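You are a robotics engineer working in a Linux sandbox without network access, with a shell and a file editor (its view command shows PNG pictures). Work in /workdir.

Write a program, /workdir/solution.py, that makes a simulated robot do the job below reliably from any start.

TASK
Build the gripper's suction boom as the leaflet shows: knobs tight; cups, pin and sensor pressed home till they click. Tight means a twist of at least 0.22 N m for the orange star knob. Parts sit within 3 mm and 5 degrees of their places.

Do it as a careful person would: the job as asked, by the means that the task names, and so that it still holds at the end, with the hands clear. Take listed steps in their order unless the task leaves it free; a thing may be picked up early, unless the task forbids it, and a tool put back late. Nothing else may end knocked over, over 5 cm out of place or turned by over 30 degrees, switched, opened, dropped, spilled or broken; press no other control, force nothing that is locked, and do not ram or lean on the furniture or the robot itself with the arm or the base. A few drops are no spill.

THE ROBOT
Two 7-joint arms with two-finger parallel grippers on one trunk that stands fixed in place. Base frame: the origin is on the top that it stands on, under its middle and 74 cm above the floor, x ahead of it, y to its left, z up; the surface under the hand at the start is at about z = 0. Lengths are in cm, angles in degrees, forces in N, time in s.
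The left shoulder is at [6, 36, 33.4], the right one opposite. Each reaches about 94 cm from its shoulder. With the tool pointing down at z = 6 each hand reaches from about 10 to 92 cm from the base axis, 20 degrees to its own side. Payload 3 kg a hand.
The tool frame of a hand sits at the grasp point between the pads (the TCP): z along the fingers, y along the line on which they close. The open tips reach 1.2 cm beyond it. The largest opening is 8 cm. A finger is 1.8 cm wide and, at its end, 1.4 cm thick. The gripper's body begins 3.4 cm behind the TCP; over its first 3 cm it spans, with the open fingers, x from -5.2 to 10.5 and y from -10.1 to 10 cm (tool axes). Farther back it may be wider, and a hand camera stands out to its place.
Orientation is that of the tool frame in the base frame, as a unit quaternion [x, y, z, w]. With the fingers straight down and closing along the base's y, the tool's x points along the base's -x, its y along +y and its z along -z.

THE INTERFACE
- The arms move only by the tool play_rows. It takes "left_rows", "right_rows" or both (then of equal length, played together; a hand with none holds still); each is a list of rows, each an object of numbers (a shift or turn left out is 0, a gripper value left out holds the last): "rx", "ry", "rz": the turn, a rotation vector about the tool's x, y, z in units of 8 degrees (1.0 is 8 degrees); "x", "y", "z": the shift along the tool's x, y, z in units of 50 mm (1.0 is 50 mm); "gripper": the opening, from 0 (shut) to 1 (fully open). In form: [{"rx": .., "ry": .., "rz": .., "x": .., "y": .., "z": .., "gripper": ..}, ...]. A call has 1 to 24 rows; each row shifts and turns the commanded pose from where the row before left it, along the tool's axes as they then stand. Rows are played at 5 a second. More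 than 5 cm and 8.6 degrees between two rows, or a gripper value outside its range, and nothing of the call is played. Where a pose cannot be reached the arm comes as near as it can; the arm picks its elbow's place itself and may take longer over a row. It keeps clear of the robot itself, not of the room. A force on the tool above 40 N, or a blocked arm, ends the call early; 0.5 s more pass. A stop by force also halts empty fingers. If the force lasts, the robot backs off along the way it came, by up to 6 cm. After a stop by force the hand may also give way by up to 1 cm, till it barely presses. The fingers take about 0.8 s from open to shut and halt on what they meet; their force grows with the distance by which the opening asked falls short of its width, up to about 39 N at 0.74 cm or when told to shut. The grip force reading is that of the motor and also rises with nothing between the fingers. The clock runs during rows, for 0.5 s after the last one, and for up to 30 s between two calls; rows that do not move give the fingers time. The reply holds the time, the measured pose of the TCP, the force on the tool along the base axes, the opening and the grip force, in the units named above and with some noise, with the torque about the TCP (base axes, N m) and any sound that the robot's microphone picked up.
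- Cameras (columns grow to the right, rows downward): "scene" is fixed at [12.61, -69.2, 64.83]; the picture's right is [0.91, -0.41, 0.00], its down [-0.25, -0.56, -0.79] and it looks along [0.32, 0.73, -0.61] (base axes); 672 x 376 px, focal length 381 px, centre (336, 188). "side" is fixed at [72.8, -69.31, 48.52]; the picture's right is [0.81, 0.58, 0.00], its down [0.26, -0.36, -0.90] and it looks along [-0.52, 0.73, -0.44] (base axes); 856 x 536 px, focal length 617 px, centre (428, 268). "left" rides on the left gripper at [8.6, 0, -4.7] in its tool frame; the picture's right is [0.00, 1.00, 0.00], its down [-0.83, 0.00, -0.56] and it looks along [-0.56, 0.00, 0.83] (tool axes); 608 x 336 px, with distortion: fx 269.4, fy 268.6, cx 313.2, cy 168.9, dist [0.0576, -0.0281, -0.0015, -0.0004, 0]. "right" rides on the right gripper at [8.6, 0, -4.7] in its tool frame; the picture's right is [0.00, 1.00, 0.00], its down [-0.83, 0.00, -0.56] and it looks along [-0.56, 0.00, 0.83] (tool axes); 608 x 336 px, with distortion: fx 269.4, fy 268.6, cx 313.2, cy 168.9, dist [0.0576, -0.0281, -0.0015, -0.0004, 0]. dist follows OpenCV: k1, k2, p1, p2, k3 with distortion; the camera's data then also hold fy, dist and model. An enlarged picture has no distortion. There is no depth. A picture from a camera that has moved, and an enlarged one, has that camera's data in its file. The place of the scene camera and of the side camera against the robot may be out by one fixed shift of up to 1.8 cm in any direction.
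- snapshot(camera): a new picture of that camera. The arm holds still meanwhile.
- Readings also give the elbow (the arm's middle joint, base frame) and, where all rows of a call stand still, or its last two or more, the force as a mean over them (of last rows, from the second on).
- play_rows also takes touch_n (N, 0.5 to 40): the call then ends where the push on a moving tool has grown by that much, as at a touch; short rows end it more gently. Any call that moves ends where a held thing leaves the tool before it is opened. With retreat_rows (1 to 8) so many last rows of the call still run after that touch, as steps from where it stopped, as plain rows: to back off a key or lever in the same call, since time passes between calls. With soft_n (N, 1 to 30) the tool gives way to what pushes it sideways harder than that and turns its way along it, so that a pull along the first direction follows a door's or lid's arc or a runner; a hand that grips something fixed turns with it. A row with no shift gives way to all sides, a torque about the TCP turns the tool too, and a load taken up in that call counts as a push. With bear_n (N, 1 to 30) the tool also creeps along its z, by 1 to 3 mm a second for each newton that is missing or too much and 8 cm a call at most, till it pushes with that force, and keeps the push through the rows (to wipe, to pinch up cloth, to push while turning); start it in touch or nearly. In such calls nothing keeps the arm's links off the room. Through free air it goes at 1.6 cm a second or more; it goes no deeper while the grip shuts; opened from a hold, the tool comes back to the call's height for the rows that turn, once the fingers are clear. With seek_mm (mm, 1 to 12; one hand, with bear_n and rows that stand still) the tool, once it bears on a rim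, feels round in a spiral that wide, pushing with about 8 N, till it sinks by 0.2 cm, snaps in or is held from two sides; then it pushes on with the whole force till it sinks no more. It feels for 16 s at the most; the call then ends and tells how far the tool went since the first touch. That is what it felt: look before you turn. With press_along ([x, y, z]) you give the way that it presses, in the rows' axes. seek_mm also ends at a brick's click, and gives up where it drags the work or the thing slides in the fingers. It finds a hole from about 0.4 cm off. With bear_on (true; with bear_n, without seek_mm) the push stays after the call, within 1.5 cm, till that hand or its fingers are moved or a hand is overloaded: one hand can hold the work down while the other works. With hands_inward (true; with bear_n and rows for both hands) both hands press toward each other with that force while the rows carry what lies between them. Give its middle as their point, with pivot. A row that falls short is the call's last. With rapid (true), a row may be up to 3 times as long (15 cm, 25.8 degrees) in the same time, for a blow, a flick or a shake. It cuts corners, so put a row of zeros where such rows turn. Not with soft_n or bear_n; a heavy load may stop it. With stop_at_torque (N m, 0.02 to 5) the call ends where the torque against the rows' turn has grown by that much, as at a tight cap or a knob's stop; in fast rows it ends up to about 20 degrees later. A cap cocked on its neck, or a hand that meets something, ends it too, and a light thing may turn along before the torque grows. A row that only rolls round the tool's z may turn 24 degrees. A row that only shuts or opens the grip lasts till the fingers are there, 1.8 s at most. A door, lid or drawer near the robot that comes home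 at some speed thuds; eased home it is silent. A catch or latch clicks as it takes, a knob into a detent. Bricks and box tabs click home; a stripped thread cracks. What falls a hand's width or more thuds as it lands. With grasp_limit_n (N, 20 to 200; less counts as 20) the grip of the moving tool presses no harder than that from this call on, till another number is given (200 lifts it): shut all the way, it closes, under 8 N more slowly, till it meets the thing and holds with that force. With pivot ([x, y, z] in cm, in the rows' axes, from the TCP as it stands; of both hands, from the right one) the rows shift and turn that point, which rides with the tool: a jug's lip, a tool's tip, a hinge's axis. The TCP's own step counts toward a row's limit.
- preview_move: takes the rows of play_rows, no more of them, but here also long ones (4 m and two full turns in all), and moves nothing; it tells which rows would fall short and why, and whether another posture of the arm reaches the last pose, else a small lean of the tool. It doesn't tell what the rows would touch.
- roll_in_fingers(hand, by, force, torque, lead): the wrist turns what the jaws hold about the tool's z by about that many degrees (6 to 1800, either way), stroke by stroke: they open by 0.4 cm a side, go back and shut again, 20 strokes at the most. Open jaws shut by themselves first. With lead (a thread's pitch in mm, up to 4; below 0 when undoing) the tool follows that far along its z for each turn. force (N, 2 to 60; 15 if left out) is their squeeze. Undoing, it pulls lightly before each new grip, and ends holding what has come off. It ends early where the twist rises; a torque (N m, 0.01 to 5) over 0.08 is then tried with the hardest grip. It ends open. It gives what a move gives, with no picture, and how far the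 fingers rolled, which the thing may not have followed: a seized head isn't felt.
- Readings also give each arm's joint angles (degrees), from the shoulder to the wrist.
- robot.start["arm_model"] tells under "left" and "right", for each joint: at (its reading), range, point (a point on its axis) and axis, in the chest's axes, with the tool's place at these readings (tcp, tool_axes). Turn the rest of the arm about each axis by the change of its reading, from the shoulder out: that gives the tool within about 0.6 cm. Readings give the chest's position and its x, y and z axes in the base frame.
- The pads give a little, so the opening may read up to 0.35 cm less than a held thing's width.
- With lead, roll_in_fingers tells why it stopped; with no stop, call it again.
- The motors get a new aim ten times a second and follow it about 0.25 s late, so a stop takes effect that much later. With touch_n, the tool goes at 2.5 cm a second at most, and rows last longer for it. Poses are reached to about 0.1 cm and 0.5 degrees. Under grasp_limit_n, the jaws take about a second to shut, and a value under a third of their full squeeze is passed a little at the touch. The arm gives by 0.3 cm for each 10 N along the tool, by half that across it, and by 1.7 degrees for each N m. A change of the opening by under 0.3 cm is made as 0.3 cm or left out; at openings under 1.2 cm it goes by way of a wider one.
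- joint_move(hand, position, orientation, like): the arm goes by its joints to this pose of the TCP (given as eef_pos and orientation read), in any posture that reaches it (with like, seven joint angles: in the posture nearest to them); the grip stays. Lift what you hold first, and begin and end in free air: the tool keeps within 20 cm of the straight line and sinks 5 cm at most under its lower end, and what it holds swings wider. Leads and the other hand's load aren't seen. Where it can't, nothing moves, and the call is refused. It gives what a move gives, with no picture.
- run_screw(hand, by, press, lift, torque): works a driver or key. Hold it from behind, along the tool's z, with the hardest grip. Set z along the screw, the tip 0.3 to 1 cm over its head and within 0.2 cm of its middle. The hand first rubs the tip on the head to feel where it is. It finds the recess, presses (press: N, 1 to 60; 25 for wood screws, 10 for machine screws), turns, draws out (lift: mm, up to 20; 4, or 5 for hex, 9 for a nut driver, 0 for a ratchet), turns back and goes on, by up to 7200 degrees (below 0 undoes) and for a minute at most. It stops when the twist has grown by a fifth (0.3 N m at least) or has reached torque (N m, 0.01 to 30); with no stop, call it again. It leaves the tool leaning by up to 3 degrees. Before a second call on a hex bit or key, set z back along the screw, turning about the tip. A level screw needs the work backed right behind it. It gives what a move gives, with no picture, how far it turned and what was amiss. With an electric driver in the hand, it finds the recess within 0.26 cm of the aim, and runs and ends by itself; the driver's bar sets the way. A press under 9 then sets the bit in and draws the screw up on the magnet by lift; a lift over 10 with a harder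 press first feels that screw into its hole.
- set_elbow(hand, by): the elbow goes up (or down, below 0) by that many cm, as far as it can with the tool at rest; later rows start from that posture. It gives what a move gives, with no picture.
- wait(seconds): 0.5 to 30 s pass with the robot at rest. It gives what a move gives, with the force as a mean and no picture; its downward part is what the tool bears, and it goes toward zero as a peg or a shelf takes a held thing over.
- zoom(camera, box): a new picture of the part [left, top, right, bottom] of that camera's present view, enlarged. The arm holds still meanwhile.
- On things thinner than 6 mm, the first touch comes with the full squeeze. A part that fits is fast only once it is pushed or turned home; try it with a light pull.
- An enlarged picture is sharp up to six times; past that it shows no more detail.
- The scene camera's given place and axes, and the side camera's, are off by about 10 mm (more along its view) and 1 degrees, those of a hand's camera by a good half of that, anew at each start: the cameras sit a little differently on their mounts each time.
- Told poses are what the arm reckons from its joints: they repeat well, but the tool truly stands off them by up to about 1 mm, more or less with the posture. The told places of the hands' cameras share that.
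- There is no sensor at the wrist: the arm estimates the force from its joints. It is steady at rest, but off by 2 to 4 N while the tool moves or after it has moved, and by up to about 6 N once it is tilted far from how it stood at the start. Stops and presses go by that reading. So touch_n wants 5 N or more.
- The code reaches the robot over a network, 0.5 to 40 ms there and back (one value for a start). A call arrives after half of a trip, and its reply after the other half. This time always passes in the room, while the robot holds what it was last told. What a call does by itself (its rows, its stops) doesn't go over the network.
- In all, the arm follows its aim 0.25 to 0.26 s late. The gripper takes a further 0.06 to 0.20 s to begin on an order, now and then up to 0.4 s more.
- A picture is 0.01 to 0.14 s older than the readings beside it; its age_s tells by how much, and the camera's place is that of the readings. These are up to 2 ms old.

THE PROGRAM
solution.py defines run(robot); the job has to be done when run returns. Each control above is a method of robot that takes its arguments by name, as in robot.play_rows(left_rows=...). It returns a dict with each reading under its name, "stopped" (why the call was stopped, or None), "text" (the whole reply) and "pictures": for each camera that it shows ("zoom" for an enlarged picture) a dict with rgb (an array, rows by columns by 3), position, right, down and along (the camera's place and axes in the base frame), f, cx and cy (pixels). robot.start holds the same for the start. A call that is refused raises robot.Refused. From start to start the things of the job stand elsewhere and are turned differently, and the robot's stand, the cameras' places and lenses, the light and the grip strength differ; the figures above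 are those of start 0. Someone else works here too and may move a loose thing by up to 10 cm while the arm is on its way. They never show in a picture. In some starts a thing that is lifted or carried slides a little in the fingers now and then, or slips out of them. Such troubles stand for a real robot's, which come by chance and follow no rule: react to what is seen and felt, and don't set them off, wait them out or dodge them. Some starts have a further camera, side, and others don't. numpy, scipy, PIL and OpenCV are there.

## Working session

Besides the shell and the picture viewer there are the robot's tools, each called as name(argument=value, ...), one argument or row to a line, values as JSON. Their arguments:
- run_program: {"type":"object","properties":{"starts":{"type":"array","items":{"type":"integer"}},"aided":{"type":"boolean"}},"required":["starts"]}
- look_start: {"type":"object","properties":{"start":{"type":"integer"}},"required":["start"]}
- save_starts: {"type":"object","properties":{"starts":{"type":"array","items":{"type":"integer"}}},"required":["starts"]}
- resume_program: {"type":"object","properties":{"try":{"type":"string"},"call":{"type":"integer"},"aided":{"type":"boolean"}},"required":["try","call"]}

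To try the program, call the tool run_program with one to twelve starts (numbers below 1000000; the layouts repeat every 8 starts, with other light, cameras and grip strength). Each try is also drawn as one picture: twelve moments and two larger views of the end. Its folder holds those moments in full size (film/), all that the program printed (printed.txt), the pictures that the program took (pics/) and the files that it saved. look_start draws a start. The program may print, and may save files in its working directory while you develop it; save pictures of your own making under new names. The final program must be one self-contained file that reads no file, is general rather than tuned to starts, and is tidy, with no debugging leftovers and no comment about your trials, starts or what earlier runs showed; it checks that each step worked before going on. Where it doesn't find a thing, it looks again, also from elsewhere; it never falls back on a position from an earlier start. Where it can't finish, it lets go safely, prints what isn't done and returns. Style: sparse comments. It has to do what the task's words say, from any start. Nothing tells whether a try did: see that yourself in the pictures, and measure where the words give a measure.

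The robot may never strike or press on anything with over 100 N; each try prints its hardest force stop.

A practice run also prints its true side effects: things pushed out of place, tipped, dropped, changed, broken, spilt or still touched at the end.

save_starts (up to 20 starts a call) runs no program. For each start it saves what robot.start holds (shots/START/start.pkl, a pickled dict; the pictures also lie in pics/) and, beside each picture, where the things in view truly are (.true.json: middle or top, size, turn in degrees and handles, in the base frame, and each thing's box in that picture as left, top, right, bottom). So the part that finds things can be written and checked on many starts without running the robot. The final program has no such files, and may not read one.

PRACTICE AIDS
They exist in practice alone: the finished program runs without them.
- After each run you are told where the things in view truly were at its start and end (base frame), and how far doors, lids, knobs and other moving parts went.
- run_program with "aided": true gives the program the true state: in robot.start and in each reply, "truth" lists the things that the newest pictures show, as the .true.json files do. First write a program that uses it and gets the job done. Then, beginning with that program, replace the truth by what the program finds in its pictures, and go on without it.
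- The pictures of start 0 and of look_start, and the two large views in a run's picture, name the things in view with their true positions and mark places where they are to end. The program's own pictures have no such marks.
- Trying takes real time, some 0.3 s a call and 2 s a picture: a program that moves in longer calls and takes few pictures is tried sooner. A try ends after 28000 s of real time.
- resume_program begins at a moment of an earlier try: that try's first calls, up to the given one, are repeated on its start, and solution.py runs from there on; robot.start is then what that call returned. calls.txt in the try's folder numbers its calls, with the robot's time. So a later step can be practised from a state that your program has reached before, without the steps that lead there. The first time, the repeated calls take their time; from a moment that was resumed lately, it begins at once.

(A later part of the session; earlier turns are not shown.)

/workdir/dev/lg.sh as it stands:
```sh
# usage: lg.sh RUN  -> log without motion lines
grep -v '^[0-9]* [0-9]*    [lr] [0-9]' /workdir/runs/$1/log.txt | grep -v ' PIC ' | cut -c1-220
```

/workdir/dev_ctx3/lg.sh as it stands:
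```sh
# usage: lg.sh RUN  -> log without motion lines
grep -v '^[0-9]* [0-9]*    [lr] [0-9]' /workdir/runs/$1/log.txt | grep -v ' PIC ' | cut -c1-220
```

View /workdir/start0/pics/000_side.png

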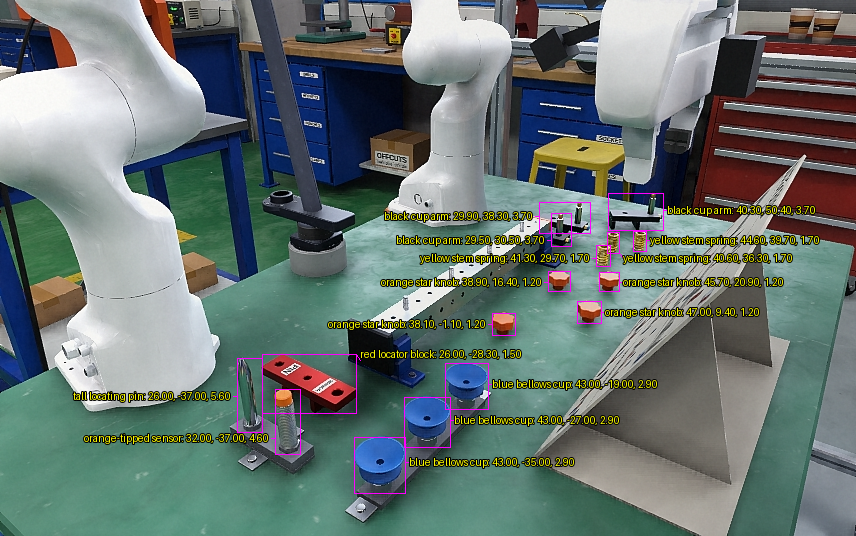

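```bash
cd /workdir; sh dev/lg.sh 022_start1 | grep -n -i -E "knob|TROUBLE|Traceback|Refused" | head -40; ls runs/022_start1 | head -20
```

```text
65:121 95 knob [29.14 15.11  0.   -6.56  0.  ] 0.95 [ 0.52  0.98 50.4 ] True
66:121 95 knob [32.46  5.79  0.   -0.9   0.  ] 0.95 [ 0.65  0.98 48.3 ] True
67:121 95 knob [32.37 31.91  0.   49.48  0.  ] 0.93 [ 0.56  0.98 50.25] True
68:121 95 knob [39.1 33.3  0.  20.6  0. ] 0.92 [ 0.57  0.97 50.25] True
77:126 115 EXAMINE knob [29.14 15.11  0.   -6.56  0.  ] -> [29.13 15.12  0.   -6.89  0.  ] [ 0.7   1.   10.95]
79:127 115 PLAN knob left stage 5.47 Grasp(u=0, z=2.3, width=2.97, spin=0, tilt=-24, skew=0, stroke=0, cost=0.0, use='carry', roll=0) [0. 0. 1.] [ 37.    16.01   0.   -30.     0.  ]
83:139 129 HOLD knob [-0. -0. -0.] [0.   0.   0.01] [ 0.34  1.   12.9 ]
85:139 129 HOLD knob [-0.    0.06 -0.06] [-0.35 -0.4   0.04] [ 0.6  1.  13.2]
87:149 145 EXAMINE knob [32.46  5.79  0.   -0.9   0.  ] -> [32.44  5.76  0.   -0.71  0.  ] [ 0.71  1.   10.95]
89:150 145 PLAN knob left stage 5.03 Grasp(u=0, z=2.8, width=2.97, spin=180, tilt=12, skew=0, stroke=0, cost=0.5, use='carry', roll=0) [0. 0. 1.] [ 39.01   8.01   0.   120.     0.  ]
93:162 162 HOLD knob [-0.    0.02 -0.  ] [-0.   -0.   -0.05] [ 0.4   1.   19.05]
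95:162 162 HOLD knob [ 0.13  0.01 -0.07] [ 0.17 -0.52 -0.07] [ 0.49  1.   18.9 ]
97:171 174 EXAMINE knob [32.37 31.91  0.   49.48  0.  ] -> [32.38 31.92  0.   49.63  0.  ] [ 0.68  1.   10.95]
99:172 174 PLAN knob left stage 5.88 Grasp(u=0, z=2.8, width=3.18, spin=290, tilt=-35, skew=0, stroke=0, cost=1.1666666666666665, use='carry', roll=0) [0. 0. 1.] [ 42.99  50.01   0.   130.     0.  ]
103:184 191 HOLD knob [ 0.    0.03 -0.  ] [-0.   -0.    0.61] [ 0.18  0.97 13.65]
105:184 191 HOLD knob [-0.06  0.02 -0.04] [ 0.54  0.41 -0.58] [ 0.36  0.98 13.95]
107:193 203 EXAMINE knob [39.1 33.3  0.  20.6  0. ] -> [39.09 33.3   0.   20.42  0.  ] [ 0.64  1.   10.95]
109:194 203 PLAN knob left stage 4.59 Grasp(u=0, z=2.3, width=2.97, spin=0, tilt=-12, skew=0, stroke=0, cost=0.0, use='carry', roll=0) [0. 0. 1.] [ 44.98  58.02   0.   -30.     0.  ]
113:206 220 HOLD knob [-0.    0.06 -0.  ] [ 0.  -0.  -0.2] [ 0.33  1.   16.65]
115:206 220 HOLD knob [ 0.09  0.03 -0.12] [ 0.05 -1.54 -0.06] [ 0.53  1.   16.65]
199:390 504 EXAMINE knob [ 37.    16.01   0.   -30.     0.  ] -> [ 36.64  16.04   0.   -27.14   0.  ] [ 0.7   1.   10.95]
201:391 504 PLAN knob right stage 8.01 Grasp(u=0, z=2.3, width=2.97, spin=180, tilt=0, skew=0, stroke=180, cost=0.0, use='mount', roll=0) [0. 0. 1.] [ 37.03  18.     0.   -30.     0.  ]
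205:403 519 HOLD knob [ 0. -0. -0.] [-0.    0.    0.14] [ 0.21  0.94 18.3 ]
207:403 519 HOLD knob [ 0.15 -0.03 -0.16] [ 0.38 -1.55 -0.08] [ 0.45  0.95 18.6 ]
216:419 533 EXAMINE knob [ 37.03  18.     0.   -30.     0.  ] -> [ 37.44  17.81   0.   -30.83   0.  ] [ 0.72  1.   10.95]
218:420 533 PLAN knob right stage 6.02 Grasp(u=0, z=2.3, width=2.97, spin=180, tilt=0, skew=0, stroke=180, cost=0.0, use='mount', roll=0) [0. 0. 1.] [35.04 16.    0.    0.    0.  ]
222:432 548 HOLD knob [ 0.   -0.03  0.  ] [ 0.   -0.   -0.02] [ 0.26  0.99 18.15]
224:432 548 HOLD knob [ 0.12 -0.04 -0.13] [-0.14 -2.13 -0.12] [ 0.48  0.99 18.45]
232:451 576 EXAMINE knob [ 39.01   8.01   0.   120.     0.  ] -> [ 39.02   7.93   0.   119.71   0.  ] [ 0.68  1.   10.95]
234:452 576 PLAN knob left stage 7.43 Grasp(u=0, z=2.3, width=3.18, spin=110, tilt=0, skew=0, stroke=180, cost=0.6666666666666666, use='mount', roll=0) [0. 0. 1.] [  41.04   14.      0.   -110.      0.  ]
238:464 593 HOLD knob [ 0.    0.02 -0.  ] [ 0.   -0.   -0.02] [ 0.23  1.   18.75]
240:464 593 HOLD knob [ 0.18  0.   -0.19] [ 0.16 -1.78 -0.01] [ 0.43  1.   18.9 ]
251:487 619 EXAMINE knob [  41.04   14.      0.   -110.      0.  ] -> [  40.76   13.97    0.   -110.89    0.  ] [ 0.69  1.   10.95]
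253:488 619 PLAN knob left stage 6.82 Grasp(u=0, z=2.3, width=2.97, spin=120, tilt=0, skew=0, stroke=180, cost=0.0, use='mount', roll=0) [0. 0. 1.] [  41.03   18.      0.   -120.      0.  ]
257:500 635 HOLD knob [-0.    0.03 -0.  ] [0.   0.   0.01] [ 0.26  1.   18.15]
259:500 635 HOLD knob [ 0.2   0.05 -0.15] [ 0.16 -1.54 -0.05] [ 0.5  1.  18.3]
268:521 661 EXAMINE knob [  41.03   18.      0.   -120.      0.  ] -> [  40.9    17.94    0.   -119.56    0.  ] [ 0.66  1.   10.95]
270:522 661 PLAN knob left stage 6.7 Grasp(u=0, z=2.3, width=2.97, spin=120, tilt=0, skew=0, stroke=180, cost=0.0, use='mount', roll=0) [0. 0. 1.] [  41.04   14.      0.   -120.      0.  ]
274:534 677 HOLD knob [-0.    0.06  0.  ] [-0.    0.    0.13] [ 0.27  1.   18.15]
276:534 677 HOLD knob [ 0.18  0.09 -0.14] [-0.08 -1.76 -0.06] [ 0.47  1.   18.15]
calls.txt
d0065.pkl
d0091.pkl
d0117.pkl
film
film.png
log.txt
p0006.pkl
p0009.pkl
p0012.pkl
p0015.pkl
p0021.pkl
p0024.pkl
p0027.pkl
p0030.pkl
p0033.pkl
p0036.pkl
p0039.pkl
p0095.pkl
p0099.pkl
```

```bash
cd /workdir; for s in 0 1 4 11 2; do echo "== $s"; grep -n "HEIGHT knob" runs/022_start$s/log.txt; done
```

```text
== 0
873:806 596 HEIGHT knob 0 0.46
1178:1108 1039 HEIGHT knob 0 0.48
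1478:1402 1480 HEIGHT knob 0 0.47
== 1
687:599 767 HEIGHT knob 0 0.71
818:721 929 HEIGHT knob 0 0.56
1048:945 1246 HEIGHT knob 0 0.55
1243:1131 1501 HEIGHT knob 0 0.68
== 4
481:424 637 HEIGHT knob 0 0.61
== 11
305:263 423 HEIGHT knob 0 0.58
547:498 774 HEIGHT knob 0 0.6
== 2
452:394 659 HEIGHT knob 0 0.68
604:538 861 HEIGHT knob 0 0.69
737:663 1029 HEIGHT knob 0 0.57
930:847 1284 HEIGHT knob 0 0.56
```

```bash
cd /workdir; sed -n 660,730p runs/022_start1/log.txt | cut -c1-260; echo; sed -n 440,475p runs/022_start2/log.txt | cut -c1-260
```

```text
580 740    r 12  [37.02, 20.33, 12.83] yaw 150 lean 34 F [0.1, 1.4, -0.9] Tz 0.02 op 4.18 0.2  
581 740 PIC p0581 right f 270
582 740 PIC p0582 right f 1261
582 740 EXAMINE knob [ 41.03  18.     0.   -90.     0.  ] -> [ 40.69  17.81   0.   -89.47   0.  ] [ 0.73  1.   10.95]
582 740     truth err [-0.01  0.01  0.  ] yaw 0.5 tilt 0 vs 0.0
583 740 PLAN knob right mount 0.64 Grasp(u=0, z=2.3, width=2.97, spin=120, tilt=0, skew=0, stroke=180, cost=0.0, use='mount', roll=0) [0. 0. 1.] [25.04 23.48  8.2  75.25  0.  ]
585 746    r 24  [40.67, 17.82, 8.23] yaw 31 lean 0 F [1.0, -1.7, 0.0] Tz -0.07 op 4.18 0.1  
586 746 PIC p0586 right f 923
586 746 LAST [0. 0.] [ 0.58  1.   17.25]
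586 746     truth err [-0.01  0.02  0.  ] yaw 0.2 tilt 0 vs 0.0
587 747    r 1  [40.67, 17.81, 8.22] yaw 30 lean 0 F [0.5, -1.5, 0.3] Tz -0.01 op 4.18 0.1  
588 750    r 12 {'touch_n': 8} [40.74, 17.82, 2.26] yaw 30 lean 0 F [1.1, 1.6, -0.6] Tz 0.08 op 4.18 0.2  
589 751    r 2  [40.74, 17.81, 2.28] yaw 30 lean 0 F [1.1, 1.7, -0.6] Tz 0.07 op 4.18 0.0  
590 752    r 3 {'grasp_limit_n': 200} [40.73, 17.83, 2.27] yaw 30 lean 0 F [0.1, -0.4, -1.7] Tz 0.03 op 2.98 33.1  
591 754    r 5  [40.7, 17.85, 3.75] yaw 30 lean 0 F [-0.8, 0.9, -0.4] Tz -0.09 op 2.98 32.7  
592 755    r 4  [40.66, 17.82, 8.31] yaw 30 lean 0 F [1.2, 0.1, 1.1] Tz 0.05 op 2.98 33.3  
594 761    r 24  [26.34, 23.19, 13.4] yaw -179 lean 0 F [0.3, -0.7, -1.7] Tz 0.21 op 2.98 32.8  
595 762    r 4  [24.97, 23.48, 13.42] yaw -165 lean 0 F [0.9, -0.6, -2.4] Tz -0.13 op 2.98 33.1  
596 763    r 3  [24.97, 23.48, 13.42] yaw -165 lean 0 F [1.0, -0.7, -2.5] Tz -0.12 op 2.98 32.7  
597 763 PIC p0597 right f 644
597 763     truth err [ 0.01 -0.01  0.05] yaw 0.1 tilt 0 vs 0.2
597 763 HOLD knob [ 0.   -0.01  0.  ] [-0.    0.    0.09] [ 0.24  0.99 18.15]
597 763     truth err [ 0.01 -0.    0.05] yaw 0.2 tilt 0 vs 0.2
597 763 HOLD knob [ 0.07 -0.01 -0.1 ] [ 0.21 -1.28 -0.13] [ 0.43  0.99 18.3 ]
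597 763     truth err [-0.09 -0.03 -0.05] yaw -0.0 tilt 0 vs 1.2
598 764    r 3  [25.07, 23.45, 11.92] yaw -165 lean 2 F [0.9, -0.4, -2.5] Tz 0.09 op 2.98 33.0  
599 767    r 15 {'touch_n': 6.0} [24.98, 23.47, 11.28] yaw -165 lean 2 F [-0.4, 0.2, 0.4] Tz 0.19 op 2.96 32.5 stopped in row 9 (right hand): TOUCH 
599 767 HEIGHT knob 0 0.71
600 768    r 3 {'grasp_limit_n': 24} [24.98, 23.47, 11.28] yaw -165 lean 2 F [-2.5, 0.1, 0.4] Tz 0.19 op 2.98 20.8  
601 769    r 2  [24.98, 23.46, 11.27] yaw 165 lean 1 F [-2.4, -0.7, 0.8] Tz 0.15 op 2.98 21.0  
602 770    r 2  [24.98, 23.46, 11.26] yaw 135 lean 1 F [-0.9, 1.1, -1.8] Tz 0.07 op 2.98 20.8  
603 771    r 2  [24.97, 23.46, 11.25] yaw 105 lean 1 F [-0.4, 0.5, -1.1] Tz 0.08 op 2.98 20.7  
604 772    r 2  [24.96, 23.45, 11.23] yaw 75 lean 2 F [-1.8, 1.8, -0.6] Tz 0.1 op 3.0 20.6  
605 772    r 2  [24.97, 23.46, 11.2] yaw 45 lean 2 F [-2.6, -0.6, -1.3] Tz 0.17 op 3.0 20.7  
606 773    r 2  [24.97, 23.47, 11.2] yaw 15 lean 1 F [-2.2, 1.6, 0.5] Tz 0.09 op 3.0 20.2  
607 775    r 3  [24.97, 23.48, 11.19] yaw 15 lean 1 F [1.9, 0.9, -0.1] Tz 0.09 op 4.18 0.0  
608 778    r 11  [25.1, 23.46, 11.16] yaw -164 lean 2 F [0.6, 0.0, -1.5] Tz -0.01 op 4.18 0.1  
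609 780    r 3 {'grasp_limit_n': 24} [25.07, 23.51, 11.18] yaw -165 lean 2 F [0.6, 0.1, -0.8] Tz 0.03 op 3.0 22.1  
610 780    r 2  [25.07, 23.46, 11.17] yaw 165 lean 1 F [1.7, 3.9, 0.2] Tz 0.03 op 3.0 21.9  
611 781    r 2  [25.08, 23.41, 11.15] yaw 135 lean 1 F [-0.7, -3.6, 1.3] Tz 0.0 op 3.0 22.9  
612 782    r 2  [25.01, 23.37, 11.13] yaw 105 lean 1 F [-2.1, -4.3, 0.9] Tz 0.16 op 3.0 22.1  
613 783    r 2  [24.96, 23.38, 11.12] yaw 75 lean 1 F [-0.5, -6.4, 1.3] Tz 0.0 op 2.98 21.9  
614 784    r 2  [24.92, 23.41, 11.13] yaw 45 lean 2 F [-3.6, -5.2, 0.7] Tz 0.11 op 2.98 22.3  
615 786    r 2  [24.9, 23.45, 11.12] yaw 15 lean 1 F [-3.6, -7.0, 3.2] Tz 0.02 op 3.0 19.5  
616 787    r 3  [24.9, 23.45, 11.11] yaw 15 lean 2 F [0.9, -0.4, 0.7] Tz 0.03 op 4.2 0.1  
617 790    r 11  [25.07, 23.47, 11.08] yaw -165 lean 2 F [0.6, -0.4, -1.2] Tz 0.14 op 4.2 0.0  
618 792    r 3 {'grasp_limit_n': 24} [25.06, 23.52, 11.08] yaw -165 lean 2 F [-0.9, 0.6, -1.4] Tz 0.13 op 3.0 22.1  
619 793    r 2  [25.06, 23.47, 11.07] yaw 165 lean 1 F [1.9, -0.4, 0.3] Tz 0.0 op 3.0 22.2  
620 794    r 2  [25.03, 23.43, 11.05] yaw 135 lean 1 F [0.2, -3.1, 0.0] Tz -0.04 op 3.0 21.6  
621 794    r 2  [25.01, 23.39, 11.02] yaw 105 lean 1 F [-1.1, -4.8, 0.9] Tz 0.0 op 3.0 21.6  
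622 795    r 2  [24.96, 23.4, 11.0] yaw 75 lean 1 F [-0.6, -4.2, 1.1] Tz 0.08 op 3.0 22.2  
623 796    r 2  [24.91, 23.42, 11.0] yaw 45 lean 1 F [-2.6, -4.4, 3.7] Tz 0.07 op 3.0 22.4  
624 797    r 2  [24.89, 23.46, 10.98] yaw 15 lean 2 F [-2.7, -5.8, 3.8] Tz 0.07 op 3.0 22.3  
625 799    r 3  [24.89, 23.46, 10.97] yaw 15 lean 2 F [3.4, -0.9, -0.3] Tz 0.09 op 4.2 0.0  
626 802    r 11  [25.1, 23.48, 10.9] yaw -165 lean 2 F [1.1, -1.6, 0.2] Tz 0.1 op 4.2 0.2  
627 803    r 3 {'grasp_limit_n': 24} [25.08, 23.51, 10.9] yaw -165 lean 2 F [0.9, -1.6, -0.7] Tz 0.09 op 3.0 20.8  
628 804    r 2  [25.08, 23.46, 10.89] yaw 165 lean 2 F [0.1, 0.3, -1.3] Tz 0.07 op 3.0 21.8  
629 805    r 2  [25.07, 23.4, 10.91] yaw 135 lean 1 F [0.4, -3.3, 1.0] Tz 0.0 op 3.0 21.8  
630 806    r 2  [25.02, 23.38, 10.89] yaw 105 lean 1 F [1.3, -6.1, -0.2] Tz 0.04 op 3.0 21.5  
631 807    r 2  [24.97, 23.39, 10.87] yaw 75 lean 1 F [-0.6, -3.7, 0.4] Tz -0.11 op 3.0 21.5  
632 808    r 2  [24.93, 23.41, 10.85] yaw 45 lean 1 F [-2.9, -3.6, 0.7] Tz 0.11 op 3.0 21.3  
633 809    r 2  [24.9, 23.47, 10.85] yaw 15 lean 1 F [-2.8, -4.6, 2.8] Tz 0.06 op 3.0 21.5  
634 810    r 3  [24.9, 23.47, 10.85] yaw 15 lean 1 F [2.1, -1.1, 1.6] Tz 0.05 op 4.2 0.0  
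635 813    r 11  [25.12, 23.45, 10.78] yaw -165 lean 2 F [2.2, -1.6, 0.7] Tz 0.1 op 4.2 0.0  
636 815    r 3 {'grasp_limit_n': 24} [25.07, 23.5, 10.79] yaw -165 lean 2 F [2.8, 0.3, 0.0] Tz 0.11 op 3.0 22.0  
637 816    r 2  [25.07, 23.45, 10.78] yaw 165 lean 1 F [3.0, 0.6, -2.0] Tz -0.02 op 3.0 21.7  
638 817    r 2  [25.05, 23.42, 10.77] yaw 135 lean 1 F [-0.2, -4.9, 1.7] Tz 0.11 op 3.0 22.0  
639 818    r 2  [25.01, 23.39, 10.76] yaw 105 lean 1 F [-2.4, -5.6, 0.3] Tz 0.05 op 3.0 22.4  
640 819    r 2  [24.96, 23.4, 10.74] yaw 75 lean 1 F [-0.6, -4.0, -1.3] Tz -0.02 op 3.0 21.5  
641 820    r 2  [24.92, 23.42, 10.73] yaw 45 lean 1 F [-3.1, -5.5, 2.4] Tz -0.07 op 3.0 21.5  
642 820    r 2  [24.91, 23.47, 10.7] yaw 15 lean 2 F [-3.7, -3.0, 3.1] Tz 0.11 op 3.0 22.2  

387 646    r 4  [43.95, 6.82, 8.3] yaw 40 lean 0 F [-0.7, -1.4, -0.5] Tz 0.11 op 3.26 33.5  
389 651    r 24  [33.41, 17.0, 15.76] yaw -163 lean 0 F [-0.3, -2.3, 0.8] Tz 0.06 op 3.26 33.0  
390 654    r 9  [30.03, 19.36, 13.46] yaw -120 lean 0 F [-0.8, -1.2, 1.1] Tz 0.04 op 3.26 32.9  
391 655    r 3  [30.04, 19.36, 13.47] yaw -120 lean 0 F [-0.7, -1.3, 1.1] Tz 0.04 op 3.26 32.8  
392 655 PIC p0392 right f 609
392 655     truth err [ 0.03 -0.03 -0.06] yaw -0.0 tilt 0 vs 0.1
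392 655 HOLD knob [ 0.    0.03 -0.  ] [0.   0.   0.07] [ 0.34  1.   14.85]
392 655     truth err [ 0.05 -0.04 -0.06] yaw 0.0 tilt 0 vs 0.1
392 655 HOLD knob [ 0.07  0.02 -0.06] [ 0.24 -2.51 -0.27] [ 0.44  0.99 14.55]
392 655     truth err [-0.01 -0.14 -0.12] yaw -0.3 tilt 0 vs 2.6
393 656    r 3  [30.05, 19.37, 11.91] yaw -119 lean 2 F [-0.6, -1.5, 1.2] Tz 0.11 op 3.26 33.1  
394 659    r 15 {'touch_n': 6.0} [30.01, 19.42, 11.17] yaw -119 lean 2 F [-1.3, -1.2, 1.8] Tz -0.01 op 3.2 33.4 stopped in row 11 (right hand): TOUCH 
394 659 HEIGHT knob 0 0.68
395 660    r 3 {'grasp_limit_n': 24} [30.02, 19.42, 11.17] yaw -119 lean 2 F [-3.6, -0.7, 1.8] Tz -0.03 op 3.2 20.6  
396 661    r 2  [30.03, 19.42, 11.14] yaw -146 lean 2 F [-2.1, -0.3, 0.8] Tz 0.13 op 3.2 20.6  
397 662    r 2  [30.05, 19.41, 11.12] yaw -173 lean 2 F [-3.0, 2.1, -0.3] Tz 0.17 op 3.2 20.1  
398 663    r 2  [30.05, 19.38, 11.1] yaw 160 lean 2 F [-2.7, -3.5, 0.0] Tz 0.06 op 3.2 19.6  
399 664    r 3  [30.11, 19.44, 11.17] yaw 161 lean 3 F [-1.1, -1.7, 2.2] Tz 0.02 op 4.48 0.0  
400 666    r 6  [30.07, 19.44, 11.13] yaw -120 lean 2 F [-2.1, -2.0, 1.2] Tz -0.04 op 4.48 0.1  
401 668    r 3 {'grasp_limit_n': 24} [30.01, 19.47, 11.14] yaw -120 lean 2 F [-2.8, -1.6, 1.2] Tz -0.05 op 3.14 21.2  
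402 669    r 2  [30.06, 19.46, 11.14] yaw -150 lean 3 F [-3.0, -0.2, 1.2] Tz 0.08 op 3.1 20.4  
403 670    r 2  [30.09, 19.41, 11.12] yaw -180 lean 2 F [-0.4, -0.6, 0.8] Tz 0.13 op 3.07 19.6  
404 671    r 2  [30.08, 19.36, 11.1] yaw 150 lean 2 F [-1.8, -3.3, 0.6] Tz 0.1 op 3.07 18.9  
405 672    r 2  [30.04, 19.32, 11.11] yaw 120 lean 2 F [-2.6, -5.7, 3.0] Tz 0.02 op 3.07 19.2  
406 674    r 3  [30.04, 19.31, 11.11] yaw 120 lean 2 F [-0.5, -1.4, 1.5] Tz 0.01 op 4.54 0.1  
407 676    r 8  [30.07, 19.39, 11.05] yaw -119 lean 2 F [-0.6, -1.8, 0.1] Tz 0.04 op 4.54 0.0  
408 677    r 3 {'grasp_limit_n': 24} [30.02, 19.45, 11.05] yaw -119 lean 2 F [-3.5, -1.4, -0.2] Tz 0.1 op 3.07 19.7  
409 678    r 2  [30.02, 19.43, 11.03] yaw -150 lean 2 F [-3.4, -0.1, 0.4] Tz 0.1 op 3.04 19.2  
410 679    r 2  [30.05, 19.43, 11.02] yaw -180 lean 2 F [-6.1, -2.0, 2.3] Tz -0.03 op 3.01 18.4  
411 680    r 2  [30.05, 19.4, 11.02] yaw 150 lean 2 F [-4.8, -2.8, 2.2] Tz 0.11 op 3.01 19.0  
412 681    r 2  [30.03, 19.37, 11.01] yaw 120 lean 2 F [-4.9, -5.3, 1.8] Tz -0.02 op 3.01 18.5  
413 683    r 3  [30.02, 19.37, 11.0] yaw 120 lean 2 F [0.1, -0.8, 0.7] Tz 0.07 op 4.51 0.1  
414 685    r 8  [30.11, 19.4, 11.0] yaw -119 lean 2 F [-0.6, -1.4, 0.8] Tz 0.05 op 4.51 0.1  
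415 687    r 3 {'grasp_limit_n': 24} [30.0, 19.45, 11.03] yaw -119 lean 2 F [-2.9, -1.2, 1.0] Tz -0.01 op 3.01 19.9  
416 688    r 2  [30.02, 19.43, 11.01] yaw -150 lean 2 F [-4.2, -0.4, 0.7] Tz 0.04 op 3.01 19.6  
417 689    r 2  [30.03, 19.42, 10.99] yaw -180 lean 2 F [-4.0, -3.2, 2.4] Tz 0.15 op 3.01 19.7  
```

```bash
cd /workdir; sed -n 806,850p runs/022_start1/log.txt | cut -c1-300; echo; sed -n 468,515p runs/022_start4/log.txt | cut -c1-300
```

```text
714 919    r 5  [35.27, 16.09, 3.67] yaw 178 lean 0 F [0.1, -1.1, -0.6] Tz -0.04 op 2.98 33.0  
715 920    r 4  [35.29, 16.07, 8.18] yaw 178 lean 0 F [1.8, 0.9, -0.2] Tz -0.05 op 2.98 33.3  
717 924    r 14  [25.04, 12.77, 13.35] yaw -119 lean 0 F [2.3, -0.7, -1.1] Tz -0.1 op 2.98 32.8  
718 925    r 3  [25.04, 12.77, 13.35] yaw -119 lean 0 F [2.3, -0.7, -1.0] Tz -0.1 op 2.98 32.8  
719 925 PIC p0719 right f 668
719 925     truth err [ 0.05 -0.06 -0.04] yaw -0.3 tilt 0 vs 0.3
719 925 HOLD knob [ 0.   -0.07  0.  ] [ 0.   -0.    0.01] [ 0.22  0.99 17.1 ]
719 925     truth err [-0.01 -0.03 -0.04] yaw -0.3 tilt 0 vs 0.3
719 925 HOLD knob [ 0.16 -0.07 -0.17] [-0.1  -2.15 -0.18] [ 0.45  1.   17.25]
719 925     truth err [-0.11 -0.2  -0.21] yaw -0.5 tilt 0 vs 2.4
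720 926    r 3  [25.15, 12.76, 12.0] yaw -119 lean 2 F [1.7, -0.1, 0.3] Tz 0.01 op 2.98 32.0  
721 929    r 15 {'touch_n': 6.0} [25.2, 12.83, 11.13] yaw -119 lean 2 F [2.1, -0.5, -0.7] Tz 0.09 op 2.98 33.2 stopped in row 12 (right hand): TOUCH 
721 929 HEIGHT knob 0 0.56
722 930    r 3 {'grasp_limit_n': 24} [25.2, 12.83, 11.13] yaw -119 lean 2 F [2.0, -0.5, -0.8] Tz 0.08 op 3.0 20.9  
723 931    r 2  [25.19, 12.84, 11.13] yaw -149 lean 2 F [2.1, -0.2, 0.1] Tz -0.06 op 3.0 20.3  
724 932    r 2  [25.21, 12.83, 11.13] yaw -179 lean 2 F [-1.1, 0.0, -1.1] Tz -0.01 op 3.0 20.6  
725 933    r 2  [25.13, 12.84, 11.14] yaw 150 lean 2 F [2.8, 1.8, 3.7] Tz -0.07 op 3.0 20.2  
726 934    r 2  [25.16, 12.84, 11.14] yaw 120 lean 2 F [0.0, -1.3, 3.2] Tz 0.02 op 3.0 20.3  
727 936    r 3  [25.14, 12.83, 11.14] yaw 121 lean 2 F [1.1, -0.7, -0.5] Tz 0.0 op 4.2 0.1  
728 938    r 8  [25.12, 12.82, 11.1] yaw -119 lean 2 F [3.2, -1.3, -0.5] Tz 0.02 op 4.2 0.0  
729 940    r 3 {'grasp_limit_n': 24} [25.11, 12.83, 11.09] yaw -120 lean 2 F [3.3, -1.4, -0.5] Tz 0.02 op 0.02 0.0  
730 941    r 2  [25.17, 12.85, 11.05] yaw -150 lean 2 F [1.7, 0.7, -2.0] Tz 0.05 op 0.02 0.0  
731 942    r 2  [25.14, 12.8, 10.99] yaw -180 lean 2 F [2.7, -0.7, 1.1] Tz 0.01 op 0.02 0.1  
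732 943    r 2  [25.1, 12.84, 10.97] yaw 150 lean 2 F [0.6, -0.5, -0.9] Tz -0.01 op 0.02 0.1  
733 944    r 2  [25.23, 12.84, 10.97] yaw 120 lean 2 F [0.4, -0.1, -2.3] Tz -0.07 op 0.02 0.1  
734 945    r 3  [25.23, 12.85, 10.96] yaw 120 lean 2 F [0.3, -0.5, -2.6] Tz 0.0 op 4.12 0.0  
735 947    r 8  [25.18, 12.82, 11.01] yaw -119 lean 2 F [2.6, -0.1, -1.5] Tz -0.12 op 4.12 0.1  
736 950    r 3 {'grasp_limit_n': 24} [25.18, 12.83, 11.0] yaw -120 lean 2 F [2.0, 0.1, -0.8] Tz -0.14 op 0.0 3.3  
737 951    r 2  [25.14, 12.85, 10.96] yaw -150 lean 2 F [0.0, -0.2, -1.2] Tz -0.02 op 0.0 2.9  
738 952    r 2  [25.18, 12.86, 10.9] yaw -180 lean 2 F [1.6, -0.6, -2.1] Tz 0.15 op 0.0 3.1  
739 952    r 2  [25.12, 12.84, 10.87] yaw 150 lean 2 F [1.0, 0.8, 0.7] Tz 0.05 op 0.0 3.6  
740 954    r 2  [25.22, 12.83, 10.86] yaw 120 lean 3 F [2.3, -1.6, -0.9] Tz 0.13 op 0.0 3.4  
741 955    r 3  [25.17, 12.85, 10.86] yaw 120 lean 3 F [1.8, -0.3, -1.3] Tz 0.09 op 4.16 0.0  
742 957    r 8  [25.18, 12.85, 10.89] yaw -120 lean 2 F [0.9, 1.5, -1.6] Tz -0.13 op 4.16 0.1  
743 960    r 3 {'grasp_limit_n': 24} [25.17, 12.86, 10.9] yaw -119 lean 2 F [1.0, 1.7, -0.2] Tz -0.09 op 0.0 0.0  
744 960    r 2  [25.12, 12.9, 10.88] yaw -150 lean 2 F [2.7, 0.0, 0.3] Tz -0.06 op 0.0 0.1  
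745 961    r 2  [25.2, 12.84, 10.83] yaw -180 lean 2 F [1.1, 0.2, -1.6] Tz 0.15 op 0.0 0.1  
746 962    r 2  [25.12, 12.83, 10.88] yaw 150 lean 2 F [1.9, -1.5, -1.0] Tz -0.04 op 0.0 0.1  
747 963    r 2  [25.13, 12.85, 10.83] yaw 120 lean 2 F [2.1, -0.1, -1.1] Tz 0.0 op 0.0 0.1  
748 965    r 3  [25.12, 12.86, 10.82] yaw 120 lean 2 F [0.3, -0.7, -1.2] Tz 0.06 op 4.12 0.1  
749 967    r 8  [25.16, 12.81, 10.82] yaw -119 lean 2 F [2.8, -1.5, -0.2] Tz 0.07 op 4.12 0.1  
750 969    r 3 {'grasp_limit_n': 24} [25.15, 12.82, 10.81] yaw -120 lean 2 F [0.4, -2.0, -1.1] Tz 0.09 op 0.0 3.8  
751 970    r 2  [25.2, 12.81, 10.76] yaw -150 lean 2 F [0.9, 0.3, 0.2] Tz 0.08 op 0.0 3.5  
752 971    r 2  [25.15, 12.83, 10.74] yaw -180 lean 2 F [0.6, -0.5, 0.3] Tz 0.07 op 0.0 4.0  
753 972    r 2  [25.22, 12.82, 10.71] yaw 150 lean 3 F [1.8, 0.7, 0.6] Tz 0.1 op 0.0 3.7  

416 621    r 5  [17.62, -6.09, 3.75] yaw 0 lean 0 F [-0.2, 1.4, 1.6] Tz -0.14 op 3.0 28.1  
417 622    r 4  [17.64, -6.05, 8.28] yaw 0 lean 0 F [-1.6, 1.3, 0.6] Tz -0.01 op 3.0 28.0  
419 628    r 24  [24.83, 11.91, 14.63] yaw 141 lean 0 F [-0.4, 1.6, 0.6] Tz -0.02 op 3.0 27.7  
420 632    r 16  [30.04, 24.41, 13.51] yaw -120 lean 1 F [0.2, -0.1, 0.6] Tz -0.01 op 3.0 27.9  
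421 633    r 3  [30.04, 24.4, 13.5] yaw -120 lean 1 F [0.0, 0.0, 0.2] Tz 0.15 op 3.0 28.1  
422 633 PIC p0422 right f 618
422 633     truth err [0.07 0.02 0.02] yaw 0.2 tilt 0 vs 0.2
422 633 HOLD knob [-0.   -0.03  0.  ] [ 0.    0.   -0.01] [ 0.26  0.97 18.75]
422 633     truth err [0.05 0.04 0.02] yaw 0.2 tilt 0 vs 0.2
422 633 HOLD knob [ 0.17 -0.03 -0.15] [ 0.07 -2.2  -0.08] [ 0.45  0.97 18.6 ]
422 633     truth err [-0.06 -0.15 -0.13] yaw 0.1 tilt 0 vs 2.4
423 634    r 3  [30.08, 24.51, 12.07] yaw -120 lean 2 F [-0.1, 0.0, 0.6] Tz 0.09 op 3.0 28.4  
424 637    r 15 {'touch_n': 6.0} [30.18, 24.6, 11.25] yaw -120 lean 2 F [0.0, 0.8, 1.4] Tz 0.12 op 3.08 27.8 stopped in row 10 (right hand): TOUCH 
424 637 HEIGHT knob 0 0.61
425 638    r 3 {'grasp_limit_n': 24} [30.17, 24.6, 11.25] yaw -120 lean 2 F [0.1, 0.9, 1.2] Tz 0.12 op 3.08 28.4  
426 639    r 2  [30.14, 24.58, 11.23] yaw -149 lean 2 F [-0.8, 1.5, 1.7] Tz -0.03 op 3.08 28.2  
427 640    r 2  [30.12, 24.55, 11.26] yaw -180 lean 2 F [0.9, 0.5, 2.1] Tz 0.0 op 3.08 28.0  
428 641    r 2  [30.16, 24.51, 11.29] yaw 150 lean 2 F [1.8, -0.6, 1.8] Tz -0.16 op 3.08 27.9  
429 642    r 2  [30.16, 24.53, 11.3] yaw 120 lean 2 F [0.1, 0.7, 3.2] Tz 0.01 op 3.08 28.1  
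430 643    r 3  [30.16, 24.54, 11.19] yaw 120 lean 2 F [0.3, 1.3, 1.2] Tz -0.08 op 4.16 0.1  
431 645    r 8  [30.15, 24.55, 11.18] yaw -120 lean 2 F [0.0, 2.3, 0.5] Tz -0.11 op 4.16 0.0  
432 647    r 3 {'grasp_limit_n': 24} [30.14, 24.54, 11.17] yaw -120 lean 2 F [-0.1, 2.2, 0.4] Tz -0.09 op 0.0 7.8  
433 648    r 2  [30.12, 24.54, 11.16] yaw -150 lean 2 F [-0.1, 1.5, 0.9] Tz -0.09 op 0.0 8.8  
434 649    r 2  [30.09, 24.59, 11.19] yaw 180 lean 2 F [-1.6, 1.8, -1.0] Tz 0.0 op 0.0 8.7  
435 650    r 2  [30.12, 24.58, 11.18] yaw 150 lean 2 F [0.1, 0.9, 0.0] Tz 0.03 op 0.0 8.4  
436 651    r 2  [30.15, 24.56, 11.13] yaw 120 lean 2 F [-1.7, 1.9, 0.5] Tz -0.02 op 0.0 8.9  
437 653    r 3  [30.12, 24.56, 11.07] yaw 120 lean 2 F [-2.0, 1.3, 0.7] Tz 0.07 op 4.19 0.1  
438 655    r 8  [30.14, 24.56, 11.12] yaw -120 lean 2 F [-0.3, 1.0, 1.7] Tz 0.01 op 4.19 0.0  
439 657    r 3 {'grasp_limit_n': 24} [30.14, 24.56, 11.12] yaw -120 lean 2 F [-0.3, 1.0, 1.7] Tz 0.01 op 0.0 6.8  
440 658    r 2  [30.09, 24.56, 11.07] yaw -150 lean 2 F [0.0, 2.0, 0.0] Tz 0.09 op 0.0 7.0  
441 659    r 2  [30.15, 24.51, 11.03] yaw 180 lean 2 F [-0.8, 1.1, 0.4] Tz 0.11 op 0.0 6.9  
442 660    r 2  [30.19, 24.54, 11.08] yaw 150 lean 2 F [-1.0, 1.6, 0.7] Tz -0.03 op 0.0 6.7  
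443 660    r 2  [30.16, 24.57, 11.04] yaw 120 lean 2 F [0.8, 0.9, 0.2] Tz 0.08 op 0.0 6.3  
444 662    r 3  [30.15, 24.58, 11.04] yaw 120 lean 2 F [1.0, 0.7, 0.4] Tz 0.11 op 4.19 0.1  
445 664    r 8  [30.13, 24.51, 11.01] yaw -120 lean 2 F [0.5, 0.4, 1.0] Tz 0.0 op 4.19 0.1  
446 666    r 3 {'grasp_limit_n': 24} [30.11, 24.52, 11.02] yaw -120 lean 2 F [0.6, 0.4, 1.0] Tz 0.0 op 0.0 21.9  
447 667    r 2  [30.17, 24.53, 10.94] yaw -150 lean 2 F [-0.2, 1.8, 0.9] Tz -0.06 op 0.0 21.7  
448 668    r 2  [30.15, 24.49, 10.95] yaw 180 lean 2 F [-0.7, 1.2, 0.6] Tz 0.07 op 0.0 21.9  
449 669    r 2  [30.09, 24.55, 10.99] yaw 150 lean 2 F [-0.8, 0.7, 0.3] Tz 0.0 op 0.0 21.8  
450 670    r 2  [30.17, 24.55, 10.96] yaw 120 lean 2 F [-1.1, 0.9, 0.5] Tz 0.13 op 0.0 21.9  
451 672    r 3  [30.16, 24.55, 10.94] yaw 120 lean 2 F [-1.2, 1.0, 1.0] Tz 0.11 op 4.13 0.0  
452 674    r 8  [30.18, 24.56, 10.94] yaw -120 lean 2 F [0.0, 1.0, 1.3] Tz 0.02 op 4.13 0.0  
453 676    r 3 {'grasp_limit_n': 24} [30.19, 24.56, 10.94] yaw -120 lean 2 F [0.0, 1.0, 1.3] Tz 0.01 op 0.0 21.4  
454 677    r 2  [30.14, 24.6, 10.9] yaw -150 lean 2 F [-0.8, 1.8, 0.7] Tz -0.03 op 0.0 22.3  
455 678    r 2  [30.16, 24.61, 10.88] yaw 180 lean 2 F [0.8, 0.9, 0.6] Tz 0.1 op 0.0 21.7  
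456 679    r 2  [30.2, 24.56, 10.88] yaw 150 lean 2 F [0.8, 1.0, 1.0] Tz 0.14 op 0.0 22.2  
457 680    r 2  [30.12, 24.58, 10.89] yaw 120 lean 2 F [-0.1, 2.3, 0.7] Tz -0.09 op 0.0 22.0  
458 681    r 3  [30.14, 24.59, 10.89] yaw 120 lean 2 F [-0.1, 2.0, 1.4] Tz 0.3 op 4.13 0.0  
```

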